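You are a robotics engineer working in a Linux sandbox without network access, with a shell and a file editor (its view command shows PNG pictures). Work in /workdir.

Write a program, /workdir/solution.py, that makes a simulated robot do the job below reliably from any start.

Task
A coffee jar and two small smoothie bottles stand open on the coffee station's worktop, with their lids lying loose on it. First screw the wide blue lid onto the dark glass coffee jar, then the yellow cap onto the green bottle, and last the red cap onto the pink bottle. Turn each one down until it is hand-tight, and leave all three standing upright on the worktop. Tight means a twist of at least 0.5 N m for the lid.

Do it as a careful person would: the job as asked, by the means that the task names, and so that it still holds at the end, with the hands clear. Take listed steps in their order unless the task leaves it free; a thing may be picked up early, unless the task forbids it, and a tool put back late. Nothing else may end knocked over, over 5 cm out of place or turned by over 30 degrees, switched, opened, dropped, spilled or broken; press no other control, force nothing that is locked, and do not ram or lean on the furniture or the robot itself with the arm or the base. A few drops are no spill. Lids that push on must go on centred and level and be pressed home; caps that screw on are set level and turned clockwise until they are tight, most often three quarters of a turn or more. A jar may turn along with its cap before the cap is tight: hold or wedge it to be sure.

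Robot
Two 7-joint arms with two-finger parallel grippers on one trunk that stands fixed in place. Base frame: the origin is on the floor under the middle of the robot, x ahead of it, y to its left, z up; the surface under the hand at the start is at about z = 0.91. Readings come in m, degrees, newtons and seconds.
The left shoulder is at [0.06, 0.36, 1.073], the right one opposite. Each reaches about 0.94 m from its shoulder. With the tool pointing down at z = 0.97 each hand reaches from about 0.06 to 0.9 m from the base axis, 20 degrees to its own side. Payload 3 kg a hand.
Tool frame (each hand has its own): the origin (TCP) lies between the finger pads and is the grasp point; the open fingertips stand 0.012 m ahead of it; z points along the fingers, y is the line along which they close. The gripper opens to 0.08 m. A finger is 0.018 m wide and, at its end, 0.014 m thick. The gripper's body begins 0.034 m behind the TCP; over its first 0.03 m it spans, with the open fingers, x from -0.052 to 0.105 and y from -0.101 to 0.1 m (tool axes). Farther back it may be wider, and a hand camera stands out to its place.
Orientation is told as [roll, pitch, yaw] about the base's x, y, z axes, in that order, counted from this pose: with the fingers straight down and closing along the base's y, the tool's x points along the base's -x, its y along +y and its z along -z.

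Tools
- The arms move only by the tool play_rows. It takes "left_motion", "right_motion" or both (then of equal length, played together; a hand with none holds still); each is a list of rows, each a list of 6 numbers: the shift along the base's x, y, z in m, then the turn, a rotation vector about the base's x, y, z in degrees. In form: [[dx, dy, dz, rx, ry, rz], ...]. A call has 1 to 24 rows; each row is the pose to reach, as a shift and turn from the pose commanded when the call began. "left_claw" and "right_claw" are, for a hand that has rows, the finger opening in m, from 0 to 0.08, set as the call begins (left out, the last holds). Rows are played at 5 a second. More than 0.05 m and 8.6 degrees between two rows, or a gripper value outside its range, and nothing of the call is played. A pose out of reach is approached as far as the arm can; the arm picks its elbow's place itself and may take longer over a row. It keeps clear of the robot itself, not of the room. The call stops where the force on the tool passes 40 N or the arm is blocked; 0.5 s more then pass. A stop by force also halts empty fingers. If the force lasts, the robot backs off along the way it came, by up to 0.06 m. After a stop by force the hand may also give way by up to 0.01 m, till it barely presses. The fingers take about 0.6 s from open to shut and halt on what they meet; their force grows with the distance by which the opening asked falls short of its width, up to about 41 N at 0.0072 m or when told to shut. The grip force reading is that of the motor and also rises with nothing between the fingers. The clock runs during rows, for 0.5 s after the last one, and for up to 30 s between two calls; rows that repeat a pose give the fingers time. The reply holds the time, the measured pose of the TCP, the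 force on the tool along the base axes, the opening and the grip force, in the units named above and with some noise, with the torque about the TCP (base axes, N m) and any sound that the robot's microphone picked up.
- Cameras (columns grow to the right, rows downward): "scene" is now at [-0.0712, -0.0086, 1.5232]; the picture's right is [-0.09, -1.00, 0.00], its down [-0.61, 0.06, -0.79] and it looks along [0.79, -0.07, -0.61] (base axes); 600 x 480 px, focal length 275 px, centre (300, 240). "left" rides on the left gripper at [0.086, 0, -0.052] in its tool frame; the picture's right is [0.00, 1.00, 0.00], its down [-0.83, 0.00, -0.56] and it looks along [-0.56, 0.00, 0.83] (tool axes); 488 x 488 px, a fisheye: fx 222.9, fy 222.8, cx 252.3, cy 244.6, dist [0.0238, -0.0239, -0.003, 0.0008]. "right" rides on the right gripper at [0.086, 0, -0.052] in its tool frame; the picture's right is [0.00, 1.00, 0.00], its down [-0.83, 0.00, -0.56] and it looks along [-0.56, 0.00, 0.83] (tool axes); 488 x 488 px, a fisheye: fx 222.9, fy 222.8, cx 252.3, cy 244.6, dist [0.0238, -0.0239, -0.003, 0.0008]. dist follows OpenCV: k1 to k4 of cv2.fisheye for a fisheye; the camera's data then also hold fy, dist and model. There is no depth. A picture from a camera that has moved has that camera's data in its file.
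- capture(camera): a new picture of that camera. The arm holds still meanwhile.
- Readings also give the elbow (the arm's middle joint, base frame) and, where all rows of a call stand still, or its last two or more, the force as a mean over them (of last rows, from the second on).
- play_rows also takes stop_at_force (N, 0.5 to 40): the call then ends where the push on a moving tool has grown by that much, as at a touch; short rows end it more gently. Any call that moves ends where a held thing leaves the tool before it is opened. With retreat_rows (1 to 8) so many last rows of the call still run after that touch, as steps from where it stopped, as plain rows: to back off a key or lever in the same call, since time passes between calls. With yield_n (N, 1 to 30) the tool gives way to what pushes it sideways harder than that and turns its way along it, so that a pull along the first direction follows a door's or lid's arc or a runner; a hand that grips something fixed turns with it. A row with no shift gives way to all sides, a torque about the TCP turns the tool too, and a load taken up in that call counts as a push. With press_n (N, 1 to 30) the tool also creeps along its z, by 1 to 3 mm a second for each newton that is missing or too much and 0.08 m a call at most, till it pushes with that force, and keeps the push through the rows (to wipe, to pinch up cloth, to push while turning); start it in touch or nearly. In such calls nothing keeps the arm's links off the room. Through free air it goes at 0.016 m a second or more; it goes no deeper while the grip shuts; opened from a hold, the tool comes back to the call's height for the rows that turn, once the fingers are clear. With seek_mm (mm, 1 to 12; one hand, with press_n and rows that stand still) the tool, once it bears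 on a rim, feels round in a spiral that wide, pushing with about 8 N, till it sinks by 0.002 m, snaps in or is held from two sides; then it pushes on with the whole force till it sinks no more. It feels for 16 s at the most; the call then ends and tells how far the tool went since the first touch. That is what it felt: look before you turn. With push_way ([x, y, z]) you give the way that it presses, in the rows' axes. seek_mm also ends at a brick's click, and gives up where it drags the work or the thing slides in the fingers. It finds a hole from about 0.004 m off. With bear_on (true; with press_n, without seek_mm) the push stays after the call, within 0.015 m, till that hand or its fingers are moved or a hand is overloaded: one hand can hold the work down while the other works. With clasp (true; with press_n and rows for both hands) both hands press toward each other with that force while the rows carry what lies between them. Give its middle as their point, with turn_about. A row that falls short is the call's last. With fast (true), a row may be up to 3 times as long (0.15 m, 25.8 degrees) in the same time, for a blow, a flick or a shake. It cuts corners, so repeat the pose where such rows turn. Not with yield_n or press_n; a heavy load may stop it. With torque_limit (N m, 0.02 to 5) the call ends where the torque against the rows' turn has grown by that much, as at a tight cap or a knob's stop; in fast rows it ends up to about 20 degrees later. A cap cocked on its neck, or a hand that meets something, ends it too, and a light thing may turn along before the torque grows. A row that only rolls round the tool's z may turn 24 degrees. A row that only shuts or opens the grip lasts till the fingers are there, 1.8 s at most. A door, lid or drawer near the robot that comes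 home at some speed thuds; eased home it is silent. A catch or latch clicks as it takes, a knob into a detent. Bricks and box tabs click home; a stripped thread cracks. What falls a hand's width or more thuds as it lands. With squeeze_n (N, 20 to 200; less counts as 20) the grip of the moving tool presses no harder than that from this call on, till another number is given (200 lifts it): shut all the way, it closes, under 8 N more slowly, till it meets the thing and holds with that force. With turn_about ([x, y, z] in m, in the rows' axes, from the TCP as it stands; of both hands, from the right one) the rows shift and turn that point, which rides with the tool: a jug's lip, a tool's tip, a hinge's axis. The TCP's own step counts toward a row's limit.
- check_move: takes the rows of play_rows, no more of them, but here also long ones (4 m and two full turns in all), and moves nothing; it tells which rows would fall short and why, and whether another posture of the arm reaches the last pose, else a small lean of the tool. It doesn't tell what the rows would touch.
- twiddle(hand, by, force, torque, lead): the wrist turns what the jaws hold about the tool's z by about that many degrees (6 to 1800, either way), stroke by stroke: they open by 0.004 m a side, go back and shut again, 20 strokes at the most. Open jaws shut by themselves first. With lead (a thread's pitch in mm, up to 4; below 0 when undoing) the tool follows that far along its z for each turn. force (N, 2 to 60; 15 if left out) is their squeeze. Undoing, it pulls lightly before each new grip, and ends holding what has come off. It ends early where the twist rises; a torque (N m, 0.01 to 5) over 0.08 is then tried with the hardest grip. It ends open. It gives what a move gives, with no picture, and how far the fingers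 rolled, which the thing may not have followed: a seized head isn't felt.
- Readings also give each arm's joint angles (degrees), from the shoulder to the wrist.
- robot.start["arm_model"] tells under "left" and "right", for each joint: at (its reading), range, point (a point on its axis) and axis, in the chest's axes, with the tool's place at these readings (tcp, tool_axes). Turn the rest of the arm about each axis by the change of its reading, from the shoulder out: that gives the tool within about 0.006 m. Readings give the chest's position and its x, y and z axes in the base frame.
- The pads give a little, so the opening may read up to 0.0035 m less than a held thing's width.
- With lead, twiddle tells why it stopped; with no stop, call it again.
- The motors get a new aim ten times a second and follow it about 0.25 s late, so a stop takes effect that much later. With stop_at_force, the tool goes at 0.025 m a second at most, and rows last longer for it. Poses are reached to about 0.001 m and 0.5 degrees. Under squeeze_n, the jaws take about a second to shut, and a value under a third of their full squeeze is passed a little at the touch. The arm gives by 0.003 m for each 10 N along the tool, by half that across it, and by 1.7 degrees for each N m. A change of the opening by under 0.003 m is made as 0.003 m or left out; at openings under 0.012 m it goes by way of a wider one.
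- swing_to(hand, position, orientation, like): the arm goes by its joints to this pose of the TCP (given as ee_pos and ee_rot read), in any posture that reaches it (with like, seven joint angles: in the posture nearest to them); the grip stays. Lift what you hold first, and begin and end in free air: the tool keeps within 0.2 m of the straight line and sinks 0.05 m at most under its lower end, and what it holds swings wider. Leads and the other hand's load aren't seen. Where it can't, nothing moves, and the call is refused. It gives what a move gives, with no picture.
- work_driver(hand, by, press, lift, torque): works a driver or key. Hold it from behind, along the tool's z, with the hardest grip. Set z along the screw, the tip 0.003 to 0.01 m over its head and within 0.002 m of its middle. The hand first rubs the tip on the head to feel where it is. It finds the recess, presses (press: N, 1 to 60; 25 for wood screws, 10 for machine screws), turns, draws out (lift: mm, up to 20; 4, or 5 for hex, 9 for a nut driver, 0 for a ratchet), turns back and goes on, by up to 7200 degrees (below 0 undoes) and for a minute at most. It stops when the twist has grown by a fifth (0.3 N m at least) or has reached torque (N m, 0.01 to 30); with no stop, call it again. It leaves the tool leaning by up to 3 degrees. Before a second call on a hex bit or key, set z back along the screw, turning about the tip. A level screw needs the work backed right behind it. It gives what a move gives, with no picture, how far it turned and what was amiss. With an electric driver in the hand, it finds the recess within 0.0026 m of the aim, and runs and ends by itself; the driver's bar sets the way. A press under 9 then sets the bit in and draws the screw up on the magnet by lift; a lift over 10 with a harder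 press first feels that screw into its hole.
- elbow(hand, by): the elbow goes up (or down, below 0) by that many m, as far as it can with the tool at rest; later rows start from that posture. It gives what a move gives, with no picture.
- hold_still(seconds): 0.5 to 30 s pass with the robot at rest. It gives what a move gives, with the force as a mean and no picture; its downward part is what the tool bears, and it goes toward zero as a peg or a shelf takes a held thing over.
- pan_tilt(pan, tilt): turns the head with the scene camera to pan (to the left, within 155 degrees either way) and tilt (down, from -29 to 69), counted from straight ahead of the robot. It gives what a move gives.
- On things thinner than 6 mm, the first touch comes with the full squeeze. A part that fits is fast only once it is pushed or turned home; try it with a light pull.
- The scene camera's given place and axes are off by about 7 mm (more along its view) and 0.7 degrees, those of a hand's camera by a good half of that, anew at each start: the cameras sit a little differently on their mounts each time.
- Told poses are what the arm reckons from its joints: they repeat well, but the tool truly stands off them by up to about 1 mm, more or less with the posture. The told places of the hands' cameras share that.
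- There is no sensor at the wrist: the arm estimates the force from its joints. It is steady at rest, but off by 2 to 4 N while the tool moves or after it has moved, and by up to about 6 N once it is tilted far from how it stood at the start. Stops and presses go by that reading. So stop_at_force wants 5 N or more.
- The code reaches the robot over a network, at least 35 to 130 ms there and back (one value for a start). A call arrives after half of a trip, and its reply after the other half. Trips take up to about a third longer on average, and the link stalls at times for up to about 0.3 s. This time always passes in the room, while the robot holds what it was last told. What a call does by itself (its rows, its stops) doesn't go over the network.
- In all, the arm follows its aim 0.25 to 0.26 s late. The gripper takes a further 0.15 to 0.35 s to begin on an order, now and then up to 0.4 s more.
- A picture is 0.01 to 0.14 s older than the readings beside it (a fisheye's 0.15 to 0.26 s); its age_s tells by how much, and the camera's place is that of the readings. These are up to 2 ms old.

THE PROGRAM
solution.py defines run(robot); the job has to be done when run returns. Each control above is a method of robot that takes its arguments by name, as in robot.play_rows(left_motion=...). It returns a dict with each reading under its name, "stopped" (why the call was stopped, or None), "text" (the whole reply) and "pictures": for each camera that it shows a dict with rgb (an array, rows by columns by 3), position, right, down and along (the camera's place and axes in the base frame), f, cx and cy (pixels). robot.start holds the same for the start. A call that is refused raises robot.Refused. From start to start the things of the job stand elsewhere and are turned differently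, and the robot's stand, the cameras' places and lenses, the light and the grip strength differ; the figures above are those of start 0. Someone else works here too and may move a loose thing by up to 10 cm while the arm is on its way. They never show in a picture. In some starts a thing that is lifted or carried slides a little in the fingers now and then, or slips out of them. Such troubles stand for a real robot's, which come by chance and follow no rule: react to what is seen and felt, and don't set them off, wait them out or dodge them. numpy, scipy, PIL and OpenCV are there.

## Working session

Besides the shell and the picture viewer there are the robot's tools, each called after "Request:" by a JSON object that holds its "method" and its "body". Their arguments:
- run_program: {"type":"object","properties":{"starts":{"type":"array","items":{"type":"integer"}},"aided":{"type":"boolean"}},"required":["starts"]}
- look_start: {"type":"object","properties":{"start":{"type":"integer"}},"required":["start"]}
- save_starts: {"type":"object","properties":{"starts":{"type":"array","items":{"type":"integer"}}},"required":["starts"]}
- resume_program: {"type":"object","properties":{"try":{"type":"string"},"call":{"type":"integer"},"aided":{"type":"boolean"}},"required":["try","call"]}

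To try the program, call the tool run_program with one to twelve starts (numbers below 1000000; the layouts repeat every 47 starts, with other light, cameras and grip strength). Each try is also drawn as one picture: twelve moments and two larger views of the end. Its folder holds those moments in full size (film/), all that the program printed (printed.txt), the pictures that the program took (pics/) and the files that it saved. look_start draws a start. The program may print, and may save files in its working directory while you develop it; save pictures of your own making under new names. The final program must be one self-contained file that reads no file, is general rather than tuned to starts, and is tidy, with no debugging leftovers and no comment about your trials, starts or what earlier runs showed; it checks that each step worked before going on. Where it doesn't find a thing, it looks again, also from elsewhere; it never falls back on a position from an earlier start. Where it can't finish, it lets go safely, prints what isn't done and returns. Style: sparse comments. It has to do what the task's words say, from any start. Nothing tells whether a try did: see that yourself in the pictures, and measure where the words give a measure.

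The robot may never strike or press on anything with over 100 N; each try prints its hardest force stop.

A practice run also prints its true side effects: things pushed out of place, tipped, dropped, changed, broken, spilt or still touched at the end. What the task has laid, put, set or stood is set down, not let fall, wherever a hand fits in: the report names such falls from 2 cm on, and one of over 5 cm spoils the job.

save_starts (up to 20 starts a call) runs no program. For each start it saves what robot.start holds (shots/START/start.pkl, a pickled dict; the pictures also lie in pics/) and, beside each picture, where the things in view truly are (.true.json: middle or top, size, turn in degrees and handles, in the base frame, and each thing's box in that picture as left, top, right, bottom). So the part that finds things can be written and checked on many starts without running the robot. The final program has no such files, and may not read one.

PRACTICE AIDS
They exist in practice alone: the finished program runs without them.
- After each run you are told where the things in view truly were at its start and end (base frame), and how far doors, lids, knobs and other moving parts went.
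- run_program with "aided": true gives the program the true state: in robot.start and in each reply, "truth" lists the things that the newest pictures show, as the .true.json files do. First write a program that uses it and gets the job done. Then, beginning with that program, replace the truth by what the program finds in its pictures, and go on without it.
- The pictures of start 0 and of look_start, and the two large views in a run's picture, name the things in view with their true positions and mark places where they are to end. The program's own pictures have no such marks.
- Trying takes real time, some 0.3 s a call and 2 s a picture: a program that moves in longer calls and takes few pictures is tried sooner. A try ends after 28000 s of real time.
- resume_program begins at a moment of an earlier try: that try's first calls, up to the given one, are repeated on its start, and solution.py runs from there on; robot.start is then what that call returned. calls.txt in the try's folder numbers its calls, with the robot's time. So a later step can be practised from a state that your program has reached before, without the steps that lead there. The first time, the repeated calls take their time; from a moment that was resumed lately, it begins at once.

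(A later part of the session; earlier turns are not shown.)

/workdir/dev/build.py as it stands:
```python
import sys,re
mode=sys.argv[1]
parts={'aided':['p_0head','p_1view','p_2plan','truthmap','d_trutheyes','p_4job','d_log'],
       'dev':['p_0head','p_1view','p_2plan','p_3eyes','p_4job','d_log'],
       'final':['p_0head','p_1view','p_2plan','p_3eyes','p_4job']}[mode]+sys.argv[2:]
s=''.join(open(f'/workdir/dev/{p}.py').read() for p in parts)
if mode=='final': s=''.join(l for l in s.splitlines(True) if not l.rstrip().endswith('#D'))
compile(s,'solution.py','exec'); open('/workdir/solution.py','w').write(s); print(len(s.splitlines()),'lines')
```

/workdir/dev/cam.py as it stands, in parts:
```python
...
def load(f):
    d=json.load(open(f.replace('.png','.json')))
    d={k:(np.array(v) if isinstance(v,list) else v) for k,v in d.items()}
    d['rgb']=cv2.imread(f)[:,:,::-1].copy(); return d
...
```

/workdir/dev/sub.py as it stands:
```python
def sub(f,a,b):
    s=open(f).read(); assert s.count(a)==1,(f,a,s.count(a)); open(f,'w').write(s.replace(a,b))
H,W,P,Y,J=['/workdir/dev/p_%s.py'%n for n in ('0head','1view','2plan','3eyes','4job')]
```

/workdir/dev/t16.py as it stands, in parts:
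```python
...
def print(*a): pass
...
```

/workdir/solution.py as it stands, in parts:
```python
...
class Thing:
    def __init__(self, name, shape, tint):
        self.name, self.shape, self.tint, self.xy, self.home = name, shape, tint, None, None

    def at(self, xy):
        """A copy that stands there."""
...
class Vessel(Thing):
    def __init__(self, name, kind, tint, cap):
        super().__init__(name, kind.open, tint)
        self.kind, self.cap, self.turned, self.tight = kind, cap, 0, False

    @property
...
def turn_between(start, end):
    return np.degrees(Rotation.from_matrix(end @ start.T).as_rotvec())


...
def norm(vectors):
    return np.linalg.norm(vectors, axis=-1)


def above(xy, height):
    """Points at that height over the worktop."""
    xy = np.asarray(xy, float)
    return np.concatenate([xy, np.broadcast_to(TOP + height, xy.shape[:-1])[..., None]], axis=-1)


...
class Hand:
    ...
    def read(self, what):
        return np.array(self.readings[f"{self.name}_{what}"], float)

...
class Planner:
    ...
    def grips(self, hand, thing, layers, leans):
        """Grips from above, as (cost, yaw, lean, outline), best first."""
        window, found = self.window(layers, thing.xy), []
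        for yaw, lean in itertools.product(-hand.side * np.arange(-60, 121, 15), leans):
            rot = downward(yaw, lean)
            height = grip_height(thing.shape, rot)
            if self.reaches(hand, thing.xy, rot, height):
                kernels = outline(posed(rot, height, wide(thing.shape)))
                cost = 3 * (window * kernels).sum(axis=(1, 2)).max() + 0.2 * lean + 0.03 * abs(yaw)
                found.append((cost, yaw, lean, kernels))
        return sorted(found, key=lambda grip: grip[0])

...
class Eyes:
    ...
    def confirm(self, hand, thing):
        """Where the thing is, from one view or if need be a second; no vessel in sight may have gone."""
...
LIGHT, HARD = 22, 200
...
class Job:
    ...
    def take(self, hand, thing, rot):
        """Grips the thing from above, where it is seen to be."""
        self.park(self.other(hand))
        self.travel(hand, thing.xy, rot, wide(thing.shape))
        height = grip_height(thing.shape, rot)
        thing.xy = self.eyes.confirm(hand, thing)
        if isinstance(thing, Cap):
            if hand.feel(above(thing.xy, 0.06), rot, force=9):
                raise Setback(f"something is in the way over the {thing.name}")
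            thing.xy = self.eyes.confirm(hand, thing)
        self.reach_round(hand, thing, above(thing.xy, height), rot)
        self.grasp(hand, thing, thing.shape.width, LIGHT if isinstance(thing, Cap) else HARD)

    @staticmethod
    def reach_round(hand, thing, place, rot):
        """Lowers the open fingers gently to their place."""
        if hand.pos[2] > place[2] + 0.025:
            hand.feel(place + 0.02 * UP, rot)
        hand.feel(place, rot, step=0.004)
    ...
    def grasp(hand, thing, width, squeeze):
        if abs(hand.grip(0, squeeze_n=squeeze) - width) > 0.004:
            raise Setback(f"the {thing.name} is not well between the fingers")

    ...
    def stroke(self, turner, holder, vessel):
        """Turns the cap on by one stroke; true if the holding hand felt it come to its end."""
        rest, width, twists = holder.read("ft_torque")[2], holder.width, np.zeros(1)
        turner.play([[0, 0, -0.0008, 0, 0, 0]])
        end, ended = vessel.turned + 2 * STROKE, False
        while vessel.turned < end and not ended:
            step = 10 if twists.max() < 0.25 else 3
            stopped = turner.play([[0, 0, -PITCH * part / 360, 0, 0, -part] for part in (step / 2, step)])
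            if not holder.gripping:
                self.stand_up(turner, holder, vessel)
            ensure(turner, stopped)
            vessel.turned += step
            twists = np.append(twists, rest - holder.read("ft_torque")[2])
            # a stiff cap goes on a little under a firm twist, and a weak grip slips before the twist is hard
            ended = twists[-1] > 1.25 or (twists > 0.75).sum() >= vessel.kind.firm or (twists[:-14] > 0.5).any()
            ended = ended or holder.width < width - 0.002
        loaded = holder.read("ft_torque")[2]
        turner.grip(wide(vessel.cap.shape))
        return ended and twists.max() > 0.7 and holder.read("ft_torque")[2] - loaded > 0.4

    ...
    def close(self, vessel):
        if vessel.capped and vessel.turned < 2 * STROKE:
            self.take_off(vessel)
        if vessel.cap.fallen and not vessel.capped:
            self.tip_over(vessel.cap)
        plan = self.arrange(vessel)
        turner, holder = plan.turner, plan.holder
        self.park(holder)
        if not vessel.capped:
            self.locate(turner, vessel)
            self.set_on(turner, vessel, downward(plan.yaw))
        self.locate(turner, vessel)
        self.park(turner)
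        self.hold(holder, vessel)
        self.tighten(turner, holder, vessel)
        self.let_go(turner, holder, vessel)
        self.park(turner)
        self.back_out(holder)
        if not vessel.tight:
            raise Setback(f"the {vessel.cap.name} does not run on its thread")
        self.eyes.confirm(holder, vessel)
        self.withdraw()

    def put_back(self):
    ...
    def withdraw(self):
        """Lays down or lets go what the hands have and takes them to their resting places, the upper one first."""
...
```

View /workdir/dev/m.png

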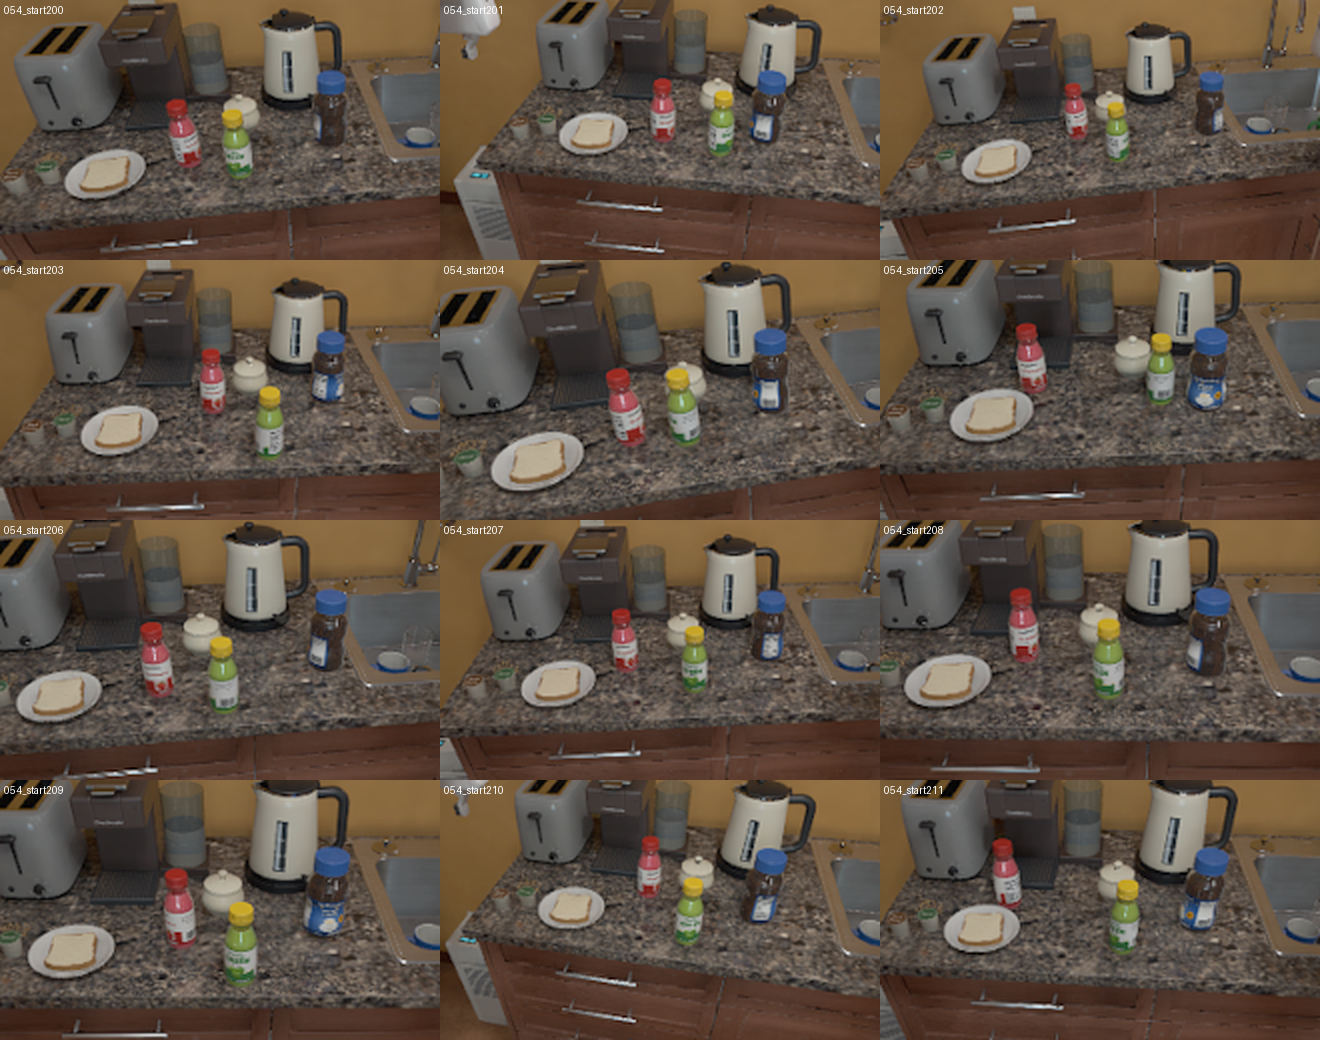

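```bash
cd /workdir; python - <<'E'
import json,glob
calls={int(l.split()[0]):l.split()[1] for l in open('runs/054_start205/calls.txt')}
for f in sorted(glob.glob('runs/054_start205/pics/*.json')):
    j=json.load(open(f)); n=f.split('/')[-1][:-5]
    k=int(n.split('_')[0])
    if 480<k<680: print(n,j['position'],j['along'])
E
grep -n capture runs/054_start205/calls.txt | awk -F: '{print $2}' | awk '$2>600 && $2<900 {printf "%s:%s ",$1,$2}'
```

```text
529_left [0.4501, -0.0207, 1.1749] [0.8289, 0.0076, -0.5595]
535_right [0.5679, 0.0413, 1.1711] [0.3986, -0.3922, -0.829]
571_left [0.7316, 0.2378, 1.1398] [0.571, 0.5782, -0.5828]
577_left [0.5798, 0.4518, 1.2812] [0.1884, -0.5286, -0.8277]
580_left [0.6751, 0.2957, 1.2618] [-0.0998, -0.5514, -0.8282]
583_left [0.5506, 0.0745, 1.2417] [0.5131, 0.2398, -0.8242]
586_left [0.3737, 0.1007, 1.2279] [0.7553, 0.0047, -0.6554]
590_left [0.4471, 0.3107, 1.3175] [0.24, -0.041, -0.9699]
594_right [0.5805, -0.4505, 1.2821] [0.1889, 0.5269, -0.8287]
597_right [0.6764, -0.2955, 1.262] [-0.1036, 0.5616, -0.821]
600_right [0.553, -0.073, 1.2425] [0.5037, -0.2376, -0.8307]
603_right [0.3737, -0.1005, 1.2285] [0.7549, 0.0034, -0.6559]
606_right [0.4474, -0.3108, 1.3186] [0.2436, 0.0438, -0.9689]
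610_left [0.7022, 0.3077, 1.1327] [0.8985, -0.0018, -0.439]
679_right [0.6075, -0.0344, 1.1705] [0.3954, -0.4016, -0.826]
484:667.7 489:684.1 524:732.7 530:743.6 533:746.3 536:751.3 539:754.5 542:758.0 546:763.0 549:765.6 552:770.6 555:773.2 558:776.0 562:792.8 629:872.5 632:875.0 635:878.8 638:882.6 641:888.9 645:897.5 
```

```bash
cd /workdir; python - <<'E'
from PIL import Image
import numpy as np
ims=[Image.open(f'runs/054_start205/pics/{n}.png').convert('RGB') for n in ('571_left','580_left','610_left')]
M=Image.new('RGB',(488*3,488))
for k,im in enumerate(ims): M.paste(Image.fromarray((255*(np.asarray(im)/255)**0.65).astype(np.uint8)),(488*k,0))
M.save('dev/m.png')
E
sed -n 522,532p runs/054_start205/calls.txt
```

```text
522 731.6 s play_rows
523 732.6 s hold_still
524 732.7 s capture
525 734.4 s play_rows
526 735.7 s play_rows
527 739.9 s play_rows
528 742.6 s play_rows
529 743.6 s hold_still
530 743.6 s capture
531 745.2 s play_rows
532 746.2 s hold_still
```

View /workdir/dev/m.png

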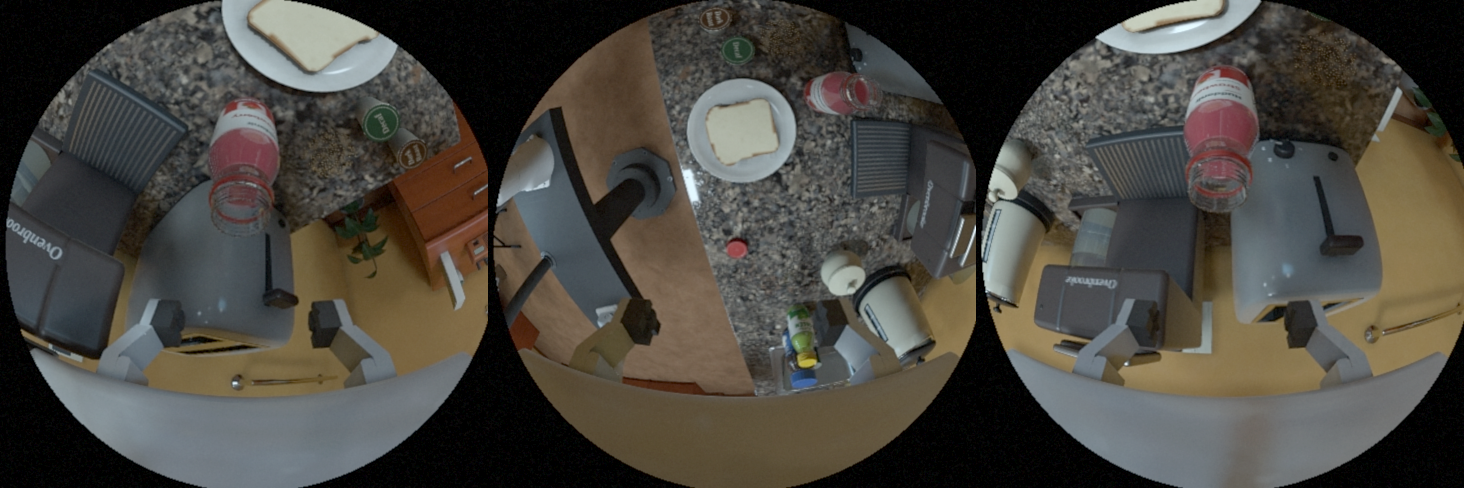

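```bash
cd /workdir; python - <<'E'
exec(open('dev/sub.py').read())
sub(H,"""        self.name, self.shape, self.tint, self.xy, self.home = name, shape, tint, None, None
""","""        self.name, self.shape, self.tint, self.xy, self.home = name, shape, tint, None, None
        self.failed_grips = []
""")
sub(H,"""        self.kind, self.cap, self.turned, self.tight = kind, cap, 0, False
""","""        self.kind, self.cap, self.turned, self.twist, self.tight = kind, cap, 0, 0.0, False
""")
sub(P,"""                found.append((cost, yaw, lean, kernels))
""","""                cost += 100 * sum(norm(turn_between(rot, failed)) < 12 for failed in thing.failed_grips)
                found.append((cost, yaw, lean, kernels))
""")
sub(J,"""        self.reach_round(hand, thing, above(thing.xy, height), rot)
        self.grasp(hand, thing, thing.shape.width, LIGHT if isinstance(thing, Cap) else HARD)
""","""        try:
            self.reach_round(hand, thing, above(thing.xy, height), rot)
            self.grasp(hand, thing, thing.shape.width, LIGHT if isinstance(thing, Cap) else HARD)
        except Setback:
            thing.failed_grips.append(rot)
            raise
        thing.failed_grips.clear()
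""")
sub(J,"""        loaded = holder.read("ft_torque")[2]
""","""        loaded, vessel.twist = holder.read("ft_torque")[2], twists.max()
""")
sub(J,"""        return ended and twists.max() > 0.7 and""","""        return ended and vessel.twist > 0.7 and""")
sub(J,"""        self.eyes.confirm(holder, vessel)
        self.withdraw()
""","""        print(f"The {vessel.cap.name} is tight on the {vessel.name}: {vessel.twist:.2f} N m after {vessel.turned} degrees.")
        self.eyes.confirm(holder, vessel)
        self.withdraw()
""")
E
python dev/build.py final; diff solution.py dev/final_054.py
```

```text
1374 lines
64d63
<         self.failed_grips = []
88c87
<         self.kind, self.cap, self.turned, self.twist, self.tight = kind, cap, 0, 0.0, False
---
>         self.kind, self.cap, self.turned, self.tight = kind, cap, 0, False
524d522
<                 cost += 100 * sum(norm(turn_between(rot, failed)) < 12 for failed in thing.failed_grips)
1046,1052c1044,1045
<         try:
<             self.reach_round(hand, thing, above(thing.xy, height), rot)
<             self.grasp(hand, thing, thing.shape.width, LIGHT if isinstance(thing, Cap) else HARD)
<         except Setback:
<             thing.failed_grips.append(rot)
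<             raise
<         thing.failed_grips.clear()
---
>         self.reach_round(hand, thing, above(thing.xy, height), rot)
>         self.grasp(hand, thing, thing.shape.width, LIGHT if isinstance(thing, Cap) else HARD)
1265c1258
<         loaded, vessel.twist = holder.read("ft_torque")[2], twists.max()
---
>         loaded = holder.read("ft_torque")[2]
1267c1260
<         return ended and vessel.twist > 0.7 and holder.read("ft_torque")[2] - loaded > 0.4
---
>         return ended and twists.max() > 0.7 and holder.read("ft_torque")[2] - loaded > 0.4
1311d1303
<         print(f"The {vessel.cap.name} is tight on the {vessel.name}: {vessel.twist:.2f} N m after {vessel.turned} degrees.")
```

Request:
{"method": "run_program", "body": {"starts": [212,213,214,215,216,217,218,219,220,221,222,223], "aided": false}}

```text
start 212: the program ran to its end; ended at 1245 s after 865 calls; force stops 0; side effects: none; picture: runs/055_start212/film.png
truly, at the start (base frame, m): coffee jar middle [0.765, -0.232, 0.991], turned 110.0 degrees; smoothie bottle middle [0.645, -0.108, 0.984], turned -176.0 degrees; smoothie bottle middle [0.661, 0.03, 0.984], turned -36.0 degrees; pod coffee brewer lid middle [0.866, 0.245, 1.156], turned to -0.0 degrees (shut 0.0, open 100.0); lid middle [0.59, -0.22, 0.923], turned 90.0 degrees; lid middle [0.58, 0.1, 0.917], turned 90.0 degrees; sugar bowl lid middle [0.785, 0.025, 0.986], turned 90.0 degrees; pod coffee brewer brew button middle [0.966, 0.205, 1.147], slid to -0.0 (shut 0.0, open 0.003); slice of bread middle [0.626, 0.31, 0.923]; side plate middle [0.625, 0.31, 0.92], turned 90.0 degrees; pod coffee brewer power button middle [0.966, 0.285, 1.147], slid to -0.0 (shut 0.0, open 0.003); sugar bowl middle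 [0.785, 0.025, 0.942], turned 90.0 degrees; pod coffee brewer middle [0.929, 0.188, 1.027], turned -90.0 degrees; lid middle [0.58, -0.09, 0.917], turned 90.0 degrees; coffee pod middle [0.64, 0.43, 0.928], turned -90.0 degrees; kettle lid middle [0.937, -0.115, 1.125], turned to -0.0 degrees (shut 0.0, open 82.0)
truly, at the end (base frame, m): coffee jar middle [0.751, -0.241, 0.991], turned 101.0 degrees; smoothie bottle middle [0.641, -0.127, 0.984], turned 158.0 degrees; smoothie bottle middle [0.657, 0.014, 0.984], turned -48.0 degrees; coffee pod middle [0.62, 0.49, 0.928], turned -90.0 degrees; coffee pod middle [0.64, 0.43, 0.928], turned -90.0 degrees; slice of bread middle [0.626, 0.31, 0.923]; side plate middle [0.625, 0.31, 0.92], turned 90.0 degrees; lid middle [0.751, -0.241, 1.063], turned -158.0 degrees; lid middle [0.641, -0.127, 1.054], turned 154.0 degrees
truly, parts that move: pod coffee brewer lid turns from 0 (shut) to 100 (open) degrees: -0 at the start, -0 to -0 on the way, -0 at the end; pod coffee brewer brew button slides from 0 (shut) to 3 (open) mm: -0 at the start, -0 to -0 on the way, -0 at the end; pod coffee brewer power button slides from 0 (shut) to 3 (open) mm: -0 at the start, -0 to -0 on the way, -0 at the end; kettle lid turns from 0 (shut) to 82 (open) degrees: -0 at the start, -0 to -0 on the way, -0 at the end; toaster browning dial turns from 0 (shut) to 250 (open) degrees: 100 at the start, 100 to 100 on the way, 100 at the end; toaster lever slides from 0 (shut) to 76 (open) mm: -0 at the start, -0 to -0 on the way, -0 at the end; toaster cancel button slides from 0 (shut) to 2 (open) mm: -0 at the start, -0 to -0 on the way, -0 at the end; kettle switch turns from 0 (shut) to 14 (open) degrees: 0 at the start, 0 to 0 on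 the way, 0 at the end
Looking again: the coffee jar is not where it was
The blue lid is tight on the coffee jar: 1.26 N m after 284 degrees.
The yellow cap is tight on the green bottle: 0.97 N m after 308 degrees.
The red cap is tight on the pink bottle: 0.97 N m after 289 degrees.

start 213: the program ran to its end; ended at 1081 s after 784 calls; force stops 0; side effects: none; picture: runs/055_start213/film.png
truly, at the start (base frame, m): coffee jar middle [0.803, -0.128, 0.991], turned 57.0 degrees; smoothie bottle middle [0.62, 0.05, 0.984], turned 28.0 degrees; smoothie bottle middle [0.725, 0.199, 0.984], turned 65.0 degrees; lid middle [0.64, -0.17, 0.923], turned 90.0 degrees; pod coffee brewer lid middle [0.915, 0.295, 1.156], turned to -0.0 degrees (shut 0.0, open 100.0); lid middle [0.63, 0.15, 0.917], turned 90.0 degrees; lid middle [0.63, -0.04, 0.917], turned 90.0 degrees; slice of bread middle [0.675, 0.361, 0.923]; side plate middle [0.675, 0.36, 0.92], turned 90.0 degrees; kettle lid middle [0.987, -0.065, 1.125], turned to -0.0 degrees (shut 0.0, open 82.0); sugar bowl lid middle [0.835, 0.075, 0.986], turned 90.0 degrees; kettle switch middle [0.889, -0.117, 0.948], turned to 0.0 degrees (shut 0.0, open 14.0)
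truly, at the end (base frame, m): coffee jar middle [0.779, -0.132, 0.991], turned 44.0 degrees; smoothie bottle middle [0.624, 0.036, 0.984], turned 9.0 degrees; smoothie bottle middle [0.722, 0.189, 0.984], turned 63.0 degrees; coffee pod middle [0.67, 0.54, 0.928], turned -90.0 degrees; coffee pod middle [0.69, 0.48, 0.928], turned -90.0 degrees; slice of bread middle [0.675, 0.361, 0.923]; side plate middle [0.675, 0.36, 0.92], turned 90.0 degrees; lid middle [0.722, 0.189, 1.054], turned 178.0 degrees
truly, parts that move: pod coffee brewer lid turns from 0 (shut) to 100 (open) degrees: -0 at the start, -0 to -0 on the way, -0 at the end; kettle lid turns from 0 (shut) to 82 (open) degrees: -0 at the start, -0 to -0 on the way, -0 at the end; kettle switch turns from 0 (shut) to 14 (open) degrees: 0 at the start, 0 to 0 on the way, 0 at the end; toaster browning dial turns from 0 (shut) to 250 (open) degrees: 100 at the start, 100 to 100 on the way, 100 at the end; pod coffee brewer power button slides from 0 (shut) to 3 (open) mm: -0 at the start, -0 to -0 on the way, -0 at the end; pod coffee brewer brew button slides from 0 (shut) to 3 (open) mm: -0 at the start, -0 to -0 on the way, -0 at the end; toaster lever slides from 0 (shut) to 76 (open) mm: -0 at the start, -0 to -0 on the way, -0 at the end; toaster cancel button slides from 0 (shut) to 2 (open) mm: -0 at the start, -0 to -0 on the way, -0 at the end
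The blue lid is tight on the coffee jar: 1.61 N m after 301 degrees.
The yellow cap is tight on the green bottle: 1.11 N m after 309 degrees.
The red cap is tight on the pink bottle: 1.23 N m after 292 degrees.

start 214: the program ran to its end; ended at 1165 s after 838 calls; force stops 0; side effects: none; picture: runs/055_start214/film.png
truly, at the start (base frame, m): coffee jar middle [0.818, -0.161, 0.991], turned -52.0 degrees; smoothie bottle middle [0.761, 0.01, 0.984], turned -25.0 degrees; smoothie bottle middle [0.791, 0.168, 0.984], turned 62.0 degrees; lid middle [0.69, -0.22, 0.923], turned 90.0 degrees; lid middle [0.68, -0.09, 0.917], turned 90.0 degrees; lid middle [0.68, 0.1, 0.917], turned 90.0 degrees
truly, at the end (base frame, m): coffee jar middle [0.789, -0.176, 0.991], turned -52.0 degrees; smoothie bottle middle [0.769, -0.005, 0.984], turned -30.0 degrees; smoothie bottle middle [0.78, 0.16, 0.984], turned 60.0 degrees; coffee pod middle [0.72, 0.49, 0.928], turned -90.0 degrees; coffee pod middle [0.74, 0.43, 0.928], turned -90.0 degrees; slice of bread middle [0.726, 0.31, 0.923]
truly, parts that move: pod coffee brewer lid turns from 0 (shut) to 100 (open) degrees: -0 at the start, -0 to -0 on the way, -0 at the end; toaster browning dial turns from 0 (shut) to 250 (open) degrees: 100 at the start, 100 to 100 on the way, 100 at the end; toaster lever slides from 0 (shut) to 76 (open) mm: -0 at the start, -0 to -0 on the way, -0 at the end; toaster cancel button slides from 0 (shut) to 2 (open) mm: -0 at the start, -0 to -0 on the way, -0 at the end; pod coffee brewer power button slides from 0 (shut) to 3 (open) mm: -0 at the start, -0 to -0 on the way, -0 at the end; pod coffee brewer brew button slides from 0 (shut) to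 3 (open) mm: -0 at the start, -0 to -0 on the way, -0 at the end; kettle lid turns from 0 (shut) to 82 (open) degrees: -0 at the start, -0 to -0 on the way, -0 at the end; kettle switch turns from 0 (shut) to 14 (open) degrees: 0 at the start, 0 to 0 on the way, 0 at the end
The blue lid is tight on the coffee jar: 1.80 N m after 294 degrees.
The yellow cap is tight on the green bottle: 1.08 N m after 299 degrees.
The red cap is tight on the pink bottle: 1.18 N m after 280 degrees.

start 215: the program ran to its end; ended at 1092 s after 750 calls; force stops 0; side effects: none; picture: runs/055_start215/film.png
truly, at the start (base frame, m): coffee jar middle [0.816, -0.213, 0.991], turned 79.0 degrees; smoothie bottle middle [0.708, -0.002, 0.984], turned 164.0 degrees; smoothie bottle middle [0.745, 0.124, 0.984], turned -131.0 degrees; lid middle [0.64, -0.27, 0.923], turned 90.0 degrees; pod coffee brewer lid middle [0.916, 0.195, 1.156], turned to -0.0 degrees (shut 0.0, open 100.0); slice of bread middle [0.676, 0.26, 0.923]; lid middle [0.63, 0.05, 0.917], turned 90.0 degrees; side plate middle [0.675, 0.26, 0.92], turned 90.0 degrees; lid middle [0.63, -0.14, 0.917], turned 90.0 degrees; coffee pod middle [0.69, 0.38, 0.928], turned -90.0 degrees
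truly, at the end (base frame, m): coffee jar middle [0.798, -0.211, 0.991], turned 73.0 degrees; smoothie bottle middle [0.714, -0.017, 0.984], turned 164.0 degrees; smoothie bottle middle [0.742, 0.112, 0.984], turned -137.0 degrees; coffee pod middle [0.67, 0.44, 0.928], turned -90.0 degrees; coffee pod middle [0.69, 0.38, 0.928], turned -90.0 degrees; slice of bread middle [0.676, 0.26, 0.923]; side plate middle [0.675, 0.26, 0.92], turned 90.0 degrees
truly, parts that move: pod coffee brewer lid turns from 0 (shut) to 100 (open) degrees: -0 at the start, -0 to -0 on the way, -0 at the end; toaster browning dial turns from 0 (shut) to 250 (open) degrees: 100 at the start, 100 to 100 on the way, 100 at the end; toaster lever slides from 0 (shut) to 76 (open) mm: -0 at the start, -0 to -0 on the way, -0 at the end; pod coffee brewer power button slides from 0 (shut) to 3 (open) mm: -0 at the start, -0 to -0 on the way, -0 at the end; pod coffee brewer brew button slides from 0 (shut) to 3 (open) mm: -0 at the start, -0 to -0 on the way, -0 at the end; toaster cancel button slides from 0 (shut) to 2 (open) mm: -0 at the start, -0 to -0 on the way, -0 at the end; kettle lid turns from 0 (shut) to 82 (open) degrees: -0 at the start, -0 to -0 on the way, -0 at the end; kettle switch turns from 0 (shut) to 14 (open) degrees: 0 at the start, 0 to 0 on the way, 0 at the end
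The blue lid is tight on the coffee jar: 1.44 N m after 284 degrees.
The yellow cap is tight on the green bottle: 1.22 N m after 305 degrees.
The red cap is tight on the pink bottle: 0.85 N m after 295 degrees.

start 216: the program ran to its end; ended at 1152 s after 811 calls; force stops 0; side effects: none; picture: runs/055_start216/film.png
truly, at the start (base frame, m): coffee jar middle [0.731, -0.147, 0.991], turned -42.0 degrees; smoothie bottle middle [0.677, -0.27, 0.984], turned -153.0 degrees; smoothie bottle middle [0.696, 0.069, 0.984], turned -94.0 degrees; lid middle [0.58, 0.1, 0.917], turned 90.0 degrees; slice of bread middle [0.626, 0.31, 0.923]; side plate middle [0.625, 0.31, 0.92], turned 90.0 degrees; pod coffee brewer lid middle [0.866, 0.245, 1.156], turned to -0.0 degrees (shut 0.0, open 100.0); lid middle [0.59, -0.22, 0.923], turned 90.0 degrees; sugar bowl lid middle [0.785, 0.025, 0.986], turned 90.0 degrees; lid middle [0.58, -0.09, 0.917], turned 90.0 degrees; sugar bowl middle [0.785, 0.025, 0.942], turned 90.0 degrees; coffee pod middle [0.64, 0.43, 0.928], turned -90.0 degrees; coffee pod middle [0.62, 0.49, 0.928], turned -90.0 degrees
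truly, at the end (base frame, m): coffee jar middle [0.723, -0.138, 0.991], turned -47.0 degrees; smoothie bottle middle [0.673, -0.255, 0.984], turned -165.0 degrees; smoothie bottle middle [0.684, 0.062, 0.984], turned -113.0 degrees; lid middle [0.673, -0.255, 1.054], turned 170.0 degrees; coffee pod middle [0.62, 0.49, 0.928], turned -90.0 degrees; coffee pod middle [0.64, 0.43, 0.928], turned -90.0 degrees; slice of bread middle [0.626, 0.31, 0.923]; side plate middle [0.625, 0.31, 0.92], turned 90.0 degrees
truly, parts that move: pod coffee brewer lid turns from 0 (shut) to 100 (open) degrees: -0 at the start, -0 to -0 on the way, -0 at the end; toaster browning dial turns from 0 (shut) to 250 (open) degrees: 100 at the start, 100 to 100 on the way, 100 at the end; toaster lever slides from 0 (shut) to 76 (open) mm: -0 at the start, -0 to -0 on the way, -0 at the end; pod coffee brewer power button slides from 0 (shut) to 3 (open) mm: -0 at the start, -0 to -0 on the way, -0 at the end; pod coffee brewer brew button slides from 0 (shut) to 3 (open) mm: -0 at the start, -0 to -0 on the way, -0 at the end; toaster cancel button slides from 0 (shut) to 2 (open) mm: -0 at the start, -0 to -0 on the way, -0 at the end; kettle lid turns from 0 (shut) to 82 (open) degrees: -0 at the start, -0 to -0 on the way, -0 at the end; kettle switch turns from 0 (shut) to 14 (open) degrees: 0 at the start, 0 to 0 on the way, 0 at the end
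The blue lid is tight on the coffee jar: 1.33 N m after 284 degrees.
The yellow cap is tight on the green bottle: 1.28 N m after 294 degrees.
Looking again: the left hand was stopped: stopped in row 7 (left hand): the held thing left the tool; the commanded pose is now the measured one
The red cap is tight on the pink bottle: 1.24 N m after 304 degrees.

start 217: the program ran to its end; ended at 1461 s after 1044 calls; force stops 0; side effects: none; picture: runs/055_start217/film.png
truly, at the start (base frame, m): coffee jar middle [0.647, 0.048, 0.991], turned -177.0 degrees; smoothie bottle middle [0.554, 0.077, 0.984], turned 91.0 degrees; smoothie bottle middle [0.691, 0.226, 0.984], turned 168.0 degrees; lid middle [0.59, -0.17, 0.923], turned 90.0 degrees; slice of bread middle [0.625, 0.361, 0.923]; pod coffee brewer lid middle [0.865, 0.295, 1.156], turned to -0.0 degrees (shut 0.0, open 100.0); side plate middle [0.625, 0.36, 0.92], turned 90.0 degrees; lid middle [0.58, -0.04, 0.917], turned 90.0 degrees; lid middle [0.58, 0.15, 0.917], turned 90.0 degrees; coffee pod middle [0.64, 0.48, 0.928], turned -90.0 degrees; kettle lid middle [0.937, -0.065, 1.125], turned to -0.0 degrees (shut 0.0, open 82.0); coffee pod middle [0.62, 0.54, 0.928], turned -90.0 degrees; kettle switch middle [0.839, -0.117, 0.948], turned to 0.0 degrees (shut 0.0, open 14.0); sugar bowl lid middle [0.785, 0.075, 0.986], turned 90.0 degrees
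truly, at the end (base frame, m): coffee jar middle [0.649, 0.042, 0.991], turned 178.0 degrees; smoothie bottle middle [0.564, 0.066, 0.984], turned 91.0 degrees; smoothie bottle middle [0.686, 0.215, 0.984], turned 163.0 degrees; coffee pod middle [0.64, 0.48, 0.928], turned -90.0 degrees; coffee pod middle [0.62, 0.54, 0.928], turned -90.0 degrees; slice of bread middle [0.625, 0.361, 0.923]; lid middle [0.686, 0.215, 1.054], turned 149.0 degrees; side plate middle [0.625, 0.36, 0.92], turned 90.0 degrees; lid middle [0.564, 0.066, 1.054], turned 116.0 degrees
truly, parts that move: pod coffee brewer lid turns from 0 (shut) to 100 (open) degrees: -0 at the start, -0 to -0 on the way, -0 at the end; kettle lid turns from 0 (shut) to 82 (open) degrees: -0 at the start, -0 to -0 on the way, -0 at the end; kettle switch turns from 0 (shut) to 14 (open) degrees: 0 at the start, 0 to 0 on the way, 0 at the end; pod coffee brewer power button slides from 0 (shut) to 3 (open) mm: -0 at the start, -0 to -0 on the way, -0 at the end; pod coffee brewer brew button slides from 0 (shut) to 3 (open) mm: -0 at the start, -0 to -0 on the way, -0 at the end; toaster browning dial turns from 0 (shut) to 250 (open) degrees: 100 at the start, 100 to 100 on the way, 100 at the end; toaster lever slides from 0 (shut) to 76 (open) mm: -0 at the start, -0 to -0 on the way, -0 at the end; toaster cancel button slides from 0 (shut) to 2 (open) mm: -0 at the start, -0 to -0 on the way, -0 at the end
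Looking again: the coffee jar is not where it was
Looking again: the left hand was stopped: stopped in row 5 (left hand): the held thing left the tool; the commanded pose is now the measured one
The blue lid is tight on the coffee jar: 1.33 N m after 275 degrees.
The yellow cap is tight on the green bottle: 1.05 N m after 295 degrees.
The red cap is tight on the pink bottle: 1.22 N m after 292 degrees.

start 218: the program ran to its end; ended at 1323 s after 918 calls; force stops 0; side effects: none; picture: runs/055_start218/film.png
truly, at the start (base frame, m): coffee jar middle [0.681, -0.106, 0.991], turned 92.0 degrees; smoothie bottle middle [0.652, 0.076, 0.984], turned -131.0 degrees; smoothie bottle middle [0.677, 0.213, 0.984], turned -107.0 degrees; lid middle [0.59, -0.17, 0.923], turned 90.0 degrees; lid middle [0.58, 0.15, 0.917], turned 90.0 degrees; slice of bread middle [0.625, 0.361, 0.923]; side plate middle [0.625, 0.36, 0.92], turned 90.0 degrees; pod coffee brewer lid middle [0.865, 0.295, 1.156], turned to -0.0 degrees (shut 0.0, open 100.0); lid middle [0.58, -0.04, 0.917], turned 90.0 degrees; coffee pod middle [0.64, 0.48, 0.928], turned -90.0 degrees; kettle lid middle [0.937, -0.065, 1.125], turned to -0.0 degrees (shut 0.0, open 82.0); sugar bowl lid middle [0.785, 0.075, 0.986], turned 90.0 degrees; coffee pod middle [0.62, 0.54, 0.928], turned -90.0 degrees; kettle switch middle [0.839, -0.117, 0.948], turned to 0.0 degrees (shut 0.0, open 14.0)
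truly, at the end (base frame, m): coffee jar middle [0.695, -0.109, 0.991], turned 87.0 degrees; smoothie bottle middle [0.665, 0.084, 0.984], turned -136.0 degrees; smoothie bottle middle [0.673, 0.201, 0.984], turned -106.0 degrees; coffee pod middle [0.64, 0.48, 0.928], turned -90.0 degrees; coffee pod middle [0.62, 0.54, 0.928], turned -90.0 degrees; slice of bread middle [0.625, 0.361, 0.923]; lid middle [0.673, 0.201, 1.054], turned -165.0 degrees; side plate middle [0.625, 0.36, 0.92], turned 90.0 degrees
truly, parts that move: pod coffee brewer lid turns from 0 (shut) to 100 (open) degrees: -0 at the start, -0 to -0 on the way, -0 at the end; kettle lid turns from 0 (shut) to 82 (open) degrees: -0 at the start, -0 to -0 on the way, -0 at the end; kettle switch turns from 0 (shut) to 14 (open) degrees: 0 at the start, 0 to 0 on the way, 0 at the end; pod coffee brewer power button slides from 0 (shut) to 3 (open) mm: -0 at the start, -0 to -0 on the way, -0 at the end; pod coffee brewer brew button slides from 0 (shut) to 3 (open) mm: -0 at the start, -0 to -0 on the way, -0 at the end; toaster browning dial turns from 0 (shut) to 250 (open) degrees: 100 at the start, 100 to 100 on the way, 100 at the end; toaster lever slides from 0 (shut) to 76 (open) mm: -0 at the start, -0 to -0 on the way, -0 at the end; toaster cancel button slides from 0 (shut) to 2 (open) mm: -0 at the start, -0 to -0 on the way, -0 at the end
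Looking again: the left hand was stopped: stopped in row 4 (left hand): the held thing left the tool; the commanded pose is now the measured one
The blue lid is tight on the coffee jar: 1.38 N m after 280 degrees.
The yellow cap is tight on the green bottle: 0.86 N m after 325 degrees.
The red cap is tight on the pink bottle: 1.10 N m after 289 degrees.

start 219: the program ran to its end; ended at 1557 s after 1046 calls; force stops 0; side effects: none; picture: runs/055_start219/film.png
truly, at the start (base frame, m): coffee jar middle [0.744, -0.279, 0.991], turned 94.0 degrees; smoothie bottle middle [0.649, -0.041, 0.984], turned -43.0 degrees; smoothie bottle middle [0.741, 0.075, 0.984], turned 48.0 degrees; lid middle [0.64, -0.27, 0.923], turned 90.0 degrees; lid middle [0.63, 0.05, 0.917], turned 90.0 degrees; lid middle [0.63, -0.14, 0.917], turned 90.0 degrees; slice of bread middle [0.676, 0.26, 0.923]; side plate middle [0.675, 0.26, 0.92], turned 90.0 degrees
truly, at the end (base frame, m): coffee jar middle [0.741, -0.273, 0.991], turned 91.0 degrees; smoothie bottle middle [0.66, -0.032, 0.984], turned -45.0 degrees; smoothie bottle middle [0.729, 0.071, 0.984], turned 45.0 degrees; lid middle [0.741, -0.273, 1.063], turned 27.0 degrees; coffee pod middle [0.67, 0.44, 0.928], turned -90.0 degrees; coffee pod middle [0.69, 0.38, 0.928], turned -90.0 degrees; slice of bread middle [0.676, 0.26, 0.923]; side plate middle [0.675, 0.26, 0.92], turned 90.0 degrees
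truly, parts that move: pod coffee brewer lid turns from 0 (shut) to 100 (open) degrees: -0 at the start, -0 to -0 on the way, -0 at the end; toaster browning dial turns from 0 (shut) to 250 (open) degrees: 100 at the start, 100 to 100 on the way, 100 at the end; toaster lever slides from 0 (shut) to 76 (open) mm: -0 at the start, -0 to -0 on the way, -0 at the end; toaster cancel button slides from 0 (shut) to 2 (open) mm: -0 at the start, -0 to -0 on the way, -0 at the end; pod coffee brewer power button slides from 0 (shut) to 3 (open) mm: -0 at the start, -0 to -0 on the way, -0 at the end; kettle lid turns from 0 (shut) to 82 (open) degrees: -0 at the start, -0 to -0 on the way, -0 at the end; kettle switch turns from 0 (shut) to 14 (open) degrees: 0 at the start, 0 to 0 on the way, 0 at the end; pod coffee brewer brew button slides from 0 (shut) to 3 (open) mm: -0 at the start, -0 to -0 on the way, -0 at the end
Looking again: the right hand was stopped: stopped in row 5 (right hand): the held thing left the tool; the commanded pose is now the measured one
Looking again: the blue lid lay upside down
The blue lid is tight on the coffee jar: 1.61 N m after 281 degrees.
The yellow cap is tight on the green bottle: 0.77 N m after 305 degrees.
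Looking again: the left hand was stopped: stopped in row 5 (left hand): the held thing left the tool; the commanded pose is now the measured one
The red cap is tight on the pink bottle: 1.16 N m after 299 degrees.

start 220: the program ran to its end; ended at 1346 s after 900 calls; force stops 0; side effects: none; picture: runs/055_start220/film.png
truly, at the start (base frame, m): coffee jar middle [0.768, -0.117, 0.991], turned 65.0 degrees; smoothie bottle middle [0.643, -0.01, 0.984], turned 41.0 degrees; smoothie bottle middle [0.743, 0.061, 0.984], turned 176.0 degrees; lid middle [0.64, -0.22, 0.923], turned 90.0 degrees; lid middle [0.63, 0.1, 0.917], turned 90.0 degrees; lid middle [0.63, -0.09, 0.917], turned 90.0 degrees; slice of bread middle [0.675, 0.311, 0.923]; side plate middle [0.675, 0.31, 0.92], turned 90.0 degrees; pod coffee brewer lid middle [0.916, 0.245, 1.156], turned to -0.0 degrees (shut 0.0, open 100.0); sugar bowl lid middle [0.835, 0.025, 0.986], turned 90.0 degrees; coffee pod middle [0.69, 0.43, 0.928], turned -90.0 degrees; sugar bowl middle [0.835, 0.025, 0.942], turned 90.0 degrees
truly, at the end (base frame, m): coffee jar middle [0.732, -0.127, 0.991], turned 62.0 degrees; smoothie bottle middle [0.641, -0.025, 0.984], turned 45.0 degrees; smoothie bottle middle [0.729, 0.065, 0.984], turned 166.0 degrees; coffee pod middle [0.67, 0.49, 0.928], turned -90.0 degrees; coffee pod middle [0.69, 0.43, 0.928], turned -90.0 degrees; slice of bread middle [0.675, 0.311, 0.923]; side plate middle [0.675, 0.31, 0.92], turned 90.0 degrees
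truly, parts that move: pod coffee brewer lid turns from 0 (shut) to 100 (open) degrees: -0 at the start, -0 to -0 on the way, -0 at the end; toaster browning dial turns from 0 (shut) to 250 (open) degrees: 100 at the start, 100 to 100 on the way, 100 at the end; toaster lever slides from 0 (shut) to 76 (open) mm: -0 at the start, -0 to -0 on the way, -0 at the end; pod coffee brewer power button slides from 0 (shut) to 3 (open) mm: -0 at the start, -0 to -0 on the way, -0 at the end; toaster cancel button slides from 0 (shut) to 2 (open) mm: -0 at the start, -0 to -0 on the way, -0 at the end; pod coffee brewer brew button slides from 0 (shut) to 3 (open) mm: -0 at the start, -0 to -0 on the way, -0 at the end; kettle lid turns from 0 (shut) to 82 (open) degrees: -0 at the start, -0 to -0 on the way, -0 at the end; kettle switch turns from 0 (shut) to 14 (open) degrees: 0 at the start, 0 to 0 on the way, 0 at the end
Looking again: the right hand was stopped: stopped in row 8 (right hand): the held thing left the tool; the commanded pose is now the measured one
The blue lid is tight on the coffee jar: 1.28 N m after 278 degrees.
The yellow cap is tight on the green bottle: 1.33 N m after 296 degrees.
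The red cap is tight on the pink bottle: 1.07 N m after 301 degrees.

start 221: the program ran to its end; ended at 1217 s after 841 calls; force stops 0; side effects: none; picture: runs/055_start221/film.png
truly, at the start (base frame, m): coffee jar middle [0.828, -0.267, 0.992], turned -2.0 degrees; smoothie bottle middle [0.713, -0.053, 0.984], turned -158.0 degrees; smoothie bottle middle [0.735, 0.058, 0.984], turned 25.0 degrees; lid middle [0.64, -0.22, 0.923], turned 90.0 degrees; lid middle [0.63, -0.09, 0.917], turned 90.0 degrees; lid middle [0.63, 0.1, 0.917], turned 90.0 degrees
truly, at the end (base frame, m): coffee jar middle [0.803, -0.252, 0.991], turned -14.0 degrees; smoothie bottle middle [0.708, -0.066, 0.984], turned -166.0 degrees; smoothie bottle middle [0.736, 0.043, 0.984], turned 15.0 degrees; coffee pod middle [0.67, 0.49, 0.928], turned -90.0 degrees; coffee pod middle [0.69, 0.43, 0.928], turned -90.0 degrees; slice of bread middle [0.675, 0.311, 0.923]; side plate middle [0.675, 0.31, 0.92], turned 90.0 degrees; lid middle [0.803, -0.252, 1.063], turned -163.0 degrees
truly, parts that move: pod coffee brewer lid turns from 0 (shut) to 100 (open) degrees: -0 at the start, -0 to -0 on the way, -0 at the end; toaster browning dial turns from 0 (shut) to 250 (open) degrees: 100 at the start, 100 to 100 on the way, 100 at the end; pod coffee brewer power button slides from 0 (shut) to 3 (open) mm: -0 at the start, -0 to -0 on the way, -0 at the end; toaster lever slides from 0 (shut) to 76 (open) mm: -0 at the start, -0 to -0 on the way, -0 at the end; toaster cancel button slides from 0 (shut) to 2 (open) mm: -0 at the start, -0 to -0 on the way, -0 at the end; pod coffee brewer brew button slides from 0 (shut) to 3 (open) mm: -0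 at the start, -0 to -0 on the way, -0 at the end; kettle lid turns from 0 (shut) to 82 (open) degrees: -0 at the start, -0 to -0 on the way, -0 at the end; kettle switch turns from 0 (shut) to 14 (open) degrees: 0 at the start, 0 to 0 on the way, 0 at the end
Looking again: the coffee jar is not where it was
The blue lid is tight on the coffee jar: 0.88 N m after 285 degrees.
The yellow cap is tight on the green bottle: 1.04 N m after 311 degrees.
The red cap is tight on the pink bottle: 0.92 N m after 298 degrees.

start 222: the program ran to its end; ended at 1241 s after 857 calls; force stops 0; side effects: none; picture: runs/055_start222/film.png
truly, at the start (base frame, m): coffee jar middle [0.762, -0.147, 0.991], turned -104.0 degrees; smoothie bottle middle [0.618, 0.003, 0.984], turned 144.0 degrees; smoothie bottle middle [0.769, 0.174, 0.984], turned 147.0 degrees; pod coffee brewer lid middle [0.916, 0.245, 1.156], turned to -0.0 degrees (shut 0.0, open 100.0); slice of bread middle [0.675, 0.311, 0.923]; side plate middle [0.675, 0.31, 0.92], turned 90.0 degrees; lid middle [0.63, 0.1, 0.917], turned 90.0 degrees; lid middle [0.64, -0.22, 0.923], turned 90.0 degrees; coffee pod middle [0.69, 0.43, 0.928], turned -90.0 degrees; pod coffee brewer power button middle [1.016, 0.285, 1.147], slid to -0.0 (shut 0.0, open 0.003); pod coffee brewer brew button middle [1.016, 0.205, 1.147], slid to -0.0 (shut 0.0, open 0.003); sugar bowl lid middle [0.835, 0.025, 0.986], turned 90.0 degrees; coffee pod middle [0.67, 0.49, 0.928], turned -90.0 degrees; lid middle [0.63, -0.09, 0.917], turned 90.0 degrees; toaster browning dial middle [0.857, 0.42, 0.948], turned to 100.0 degrees (shut 0.0, open 250.0); pod coffee brewer middle [0.978, 0.188, 1.027], turned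 -90.0 degrees
truly, at the end (base frame, m): coffee jar middle [0.758, -0.132, 0.991], turned -102.0 degrees; smoothie bottle middle [0.629, 0.016, 0.984], turned 135.0 degrees; smoothie bottle middle [0.756, 0.167, 0.984], turned 135.0 degrees; coffee pod middle [0.67, 0.49, 0.928], turned -90.0 degrees; coffee pod middle [0.69, 0.43, 0.928], turned -90.0 degrees; slice of bread middle [0.675, 0.311, 0.923]; side plate middle [0.675, 0.31, 0.92], turned 90.0 degrees
truly, parts that move: pod coffee brewer lid turns from 0 (shut) to 100 (open) degrees: -0 at the start, -0 to -0 on the way, -0 at the end; pod coffee brewer power button slides from 0 (shut) to 3 (open) mm: -0 at the start, -0 to -0 on the way, -0 at the end; pod coffee brewer brew button slides from 0 (shut) to 3 (open) mm: -0 at the start, -0 to -0 on the way, -0 at the end; toaster browning dial turns from 0 (shut) to 250 (open) degrees: 100 at the start, 100 to 100 on the way, 100 at the end; toaster lever slides from 0 (shut) to 76 (open) mm: -0 at the start, -0 to -0 on the way, -0 at the end; toaster cancel button slides from 0 (shut) to 2 (open) mm: -0 at the start, -0 to -0 on the way, -0 at the end; kettle lid turns from 0 (shut) to 82 (open) degrees: -0 at the start, -0 to -0 on the way, -0 at the end; kettle switch turns from 0 (shut) to 14 (open) degrees: 0 at the start, 0 to 0 on the way, 0 at the end
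Looking again: the right hand was stopped: stopped in row 4 (right hand): the held thing left the tool; the commanded pose is now the measured one
The blue lid is tight on the coffee jar: 1.28 N m after 275 degrees.
The yellow cap is tight on the green bottle: 1.24 N m after 305 degrees.
The red cap is tight on the pink bottle: 0.90 N m after 295 degrees.

start 223: the program ran to its end; ended at 1163 s after 858 calls; force stops 0; side effects: none; picture: runs/055_start223/film.png
truly, at the start (base frame, m): coffee jar middle [0.728, -0.142, 0.991], turned -67.0 degrees; smoothie bottle middle [0.623, -0.051, 0.984], turned -75.0 degrees; smoothie bottle middle [0.668, 0.121, 0.984], turned -80.0 degrees; lid middle [0.64, -0.27, 0.923], turned 90.0 degrees; slice of bread middle [0.676, 0.261, 0.923]; side plate middle [0.675, 0.26, 0.92], turned 90.0 degrees; lid middle [0.63, -0.14, 0.917], turned 90.0 degrees; lid middle [0.63, 0.05, 0.917], turned 90.0 degrees; coffee pod middle [0.69, 0.38, 0.928], turned -90.0 degrees; pod coffee brewer lid middle [0.916, 0.195, 1.156], turned to -0.0 degrees (shut 0.0, open 100.0); coffee pod middle [0.67, 0.44, 0.928], turned -90.0 degrees; kettle switch middle [0.89, -0.217, 0.948], turned to 0.0 degrees (shut 0.0, open 14.0); kettle lid middle [0.987, -0.165, 1.125], turned to -0.0 degrees (shut 0.0, open 82.0); sugar bowl lid middle [0.835, -0.025, 0.986], turned 90.0 degrees; sugar bowl middle [0.835, -0.025, 0.942], turned 90.0 degrees; toaster browning dial middle [0.857, 0.37, 0.948], turned to 100.0 degrees (shut 0.0, open 250.0)
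truly, at the end (base frame, m): coffee jar middle [0.719, -0.149, 0.991], turned -76.0 degrees; smoothie bottle middle [0.62, -0.04, 0.984], turned -75.0 degrees; smoothie bottle middle [0.673, 0.109, 0.984], turned -79.0 degrees; coffee pod middle [0.67, 0.44, 0.928], turned -90.0 degrees; coffee pod middle [0.69, 0.38, 0.928], turned -90.0 degrees; slice of bread middle [0.676, 0.261, 0.923]; lid middle [0.719, -0.149, 1.063], turned -157.0 degrees; side plate middle [0.675, 0.26, 0.92], turned 90.0 degrees
truly, parts that move: pod coffee brewer lid turns from 0 (shut) to 100 (open) degrees: -0 at the start, -0 to -0 on the way, -0 at the end; kettle switch turns from 0 (shut) to 14 (open) degrees: 0 at the start, 0 to 0 on the way, 0 at the end; kettle lid turns from 0 (shut) to 82 (open) degrees: -0 at the start, -0 to -0 on the way, -0 at the end; toaster browning dial turns from 0 (shut) to 250 (open) degrees: 100 at the start, 100 to 100 on the way, 100 at the end; toaster lever slides from 0 (shut) to 76 (open) mm: -0 at the start, -0 to -0 on the way, -0 at the end; toaster cancel button slides from 0 (shut) to 2 (open) mm: -0 at the start, -0 to -0 on the way, -0 at the end; pod coffee brewer power button slides from 0 (shut) to 3 (open) mm: -0 at the start, -0 to -0 on the way, -0 at the end; pod coffee brewer brew button slides from 0 (shut) to 3 (open) mm: -0 at the start, -0 to -0 on the way, -0 at the end
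The blue lid is tight on the coffee jar: 1.26 N m after 284 degrees.
The yellow cap is tight on the green bottle: 1.29 N m after 281 degrees.
The red cap is tight on the pink bottle: 0.88 N m after 302 degrees.
```

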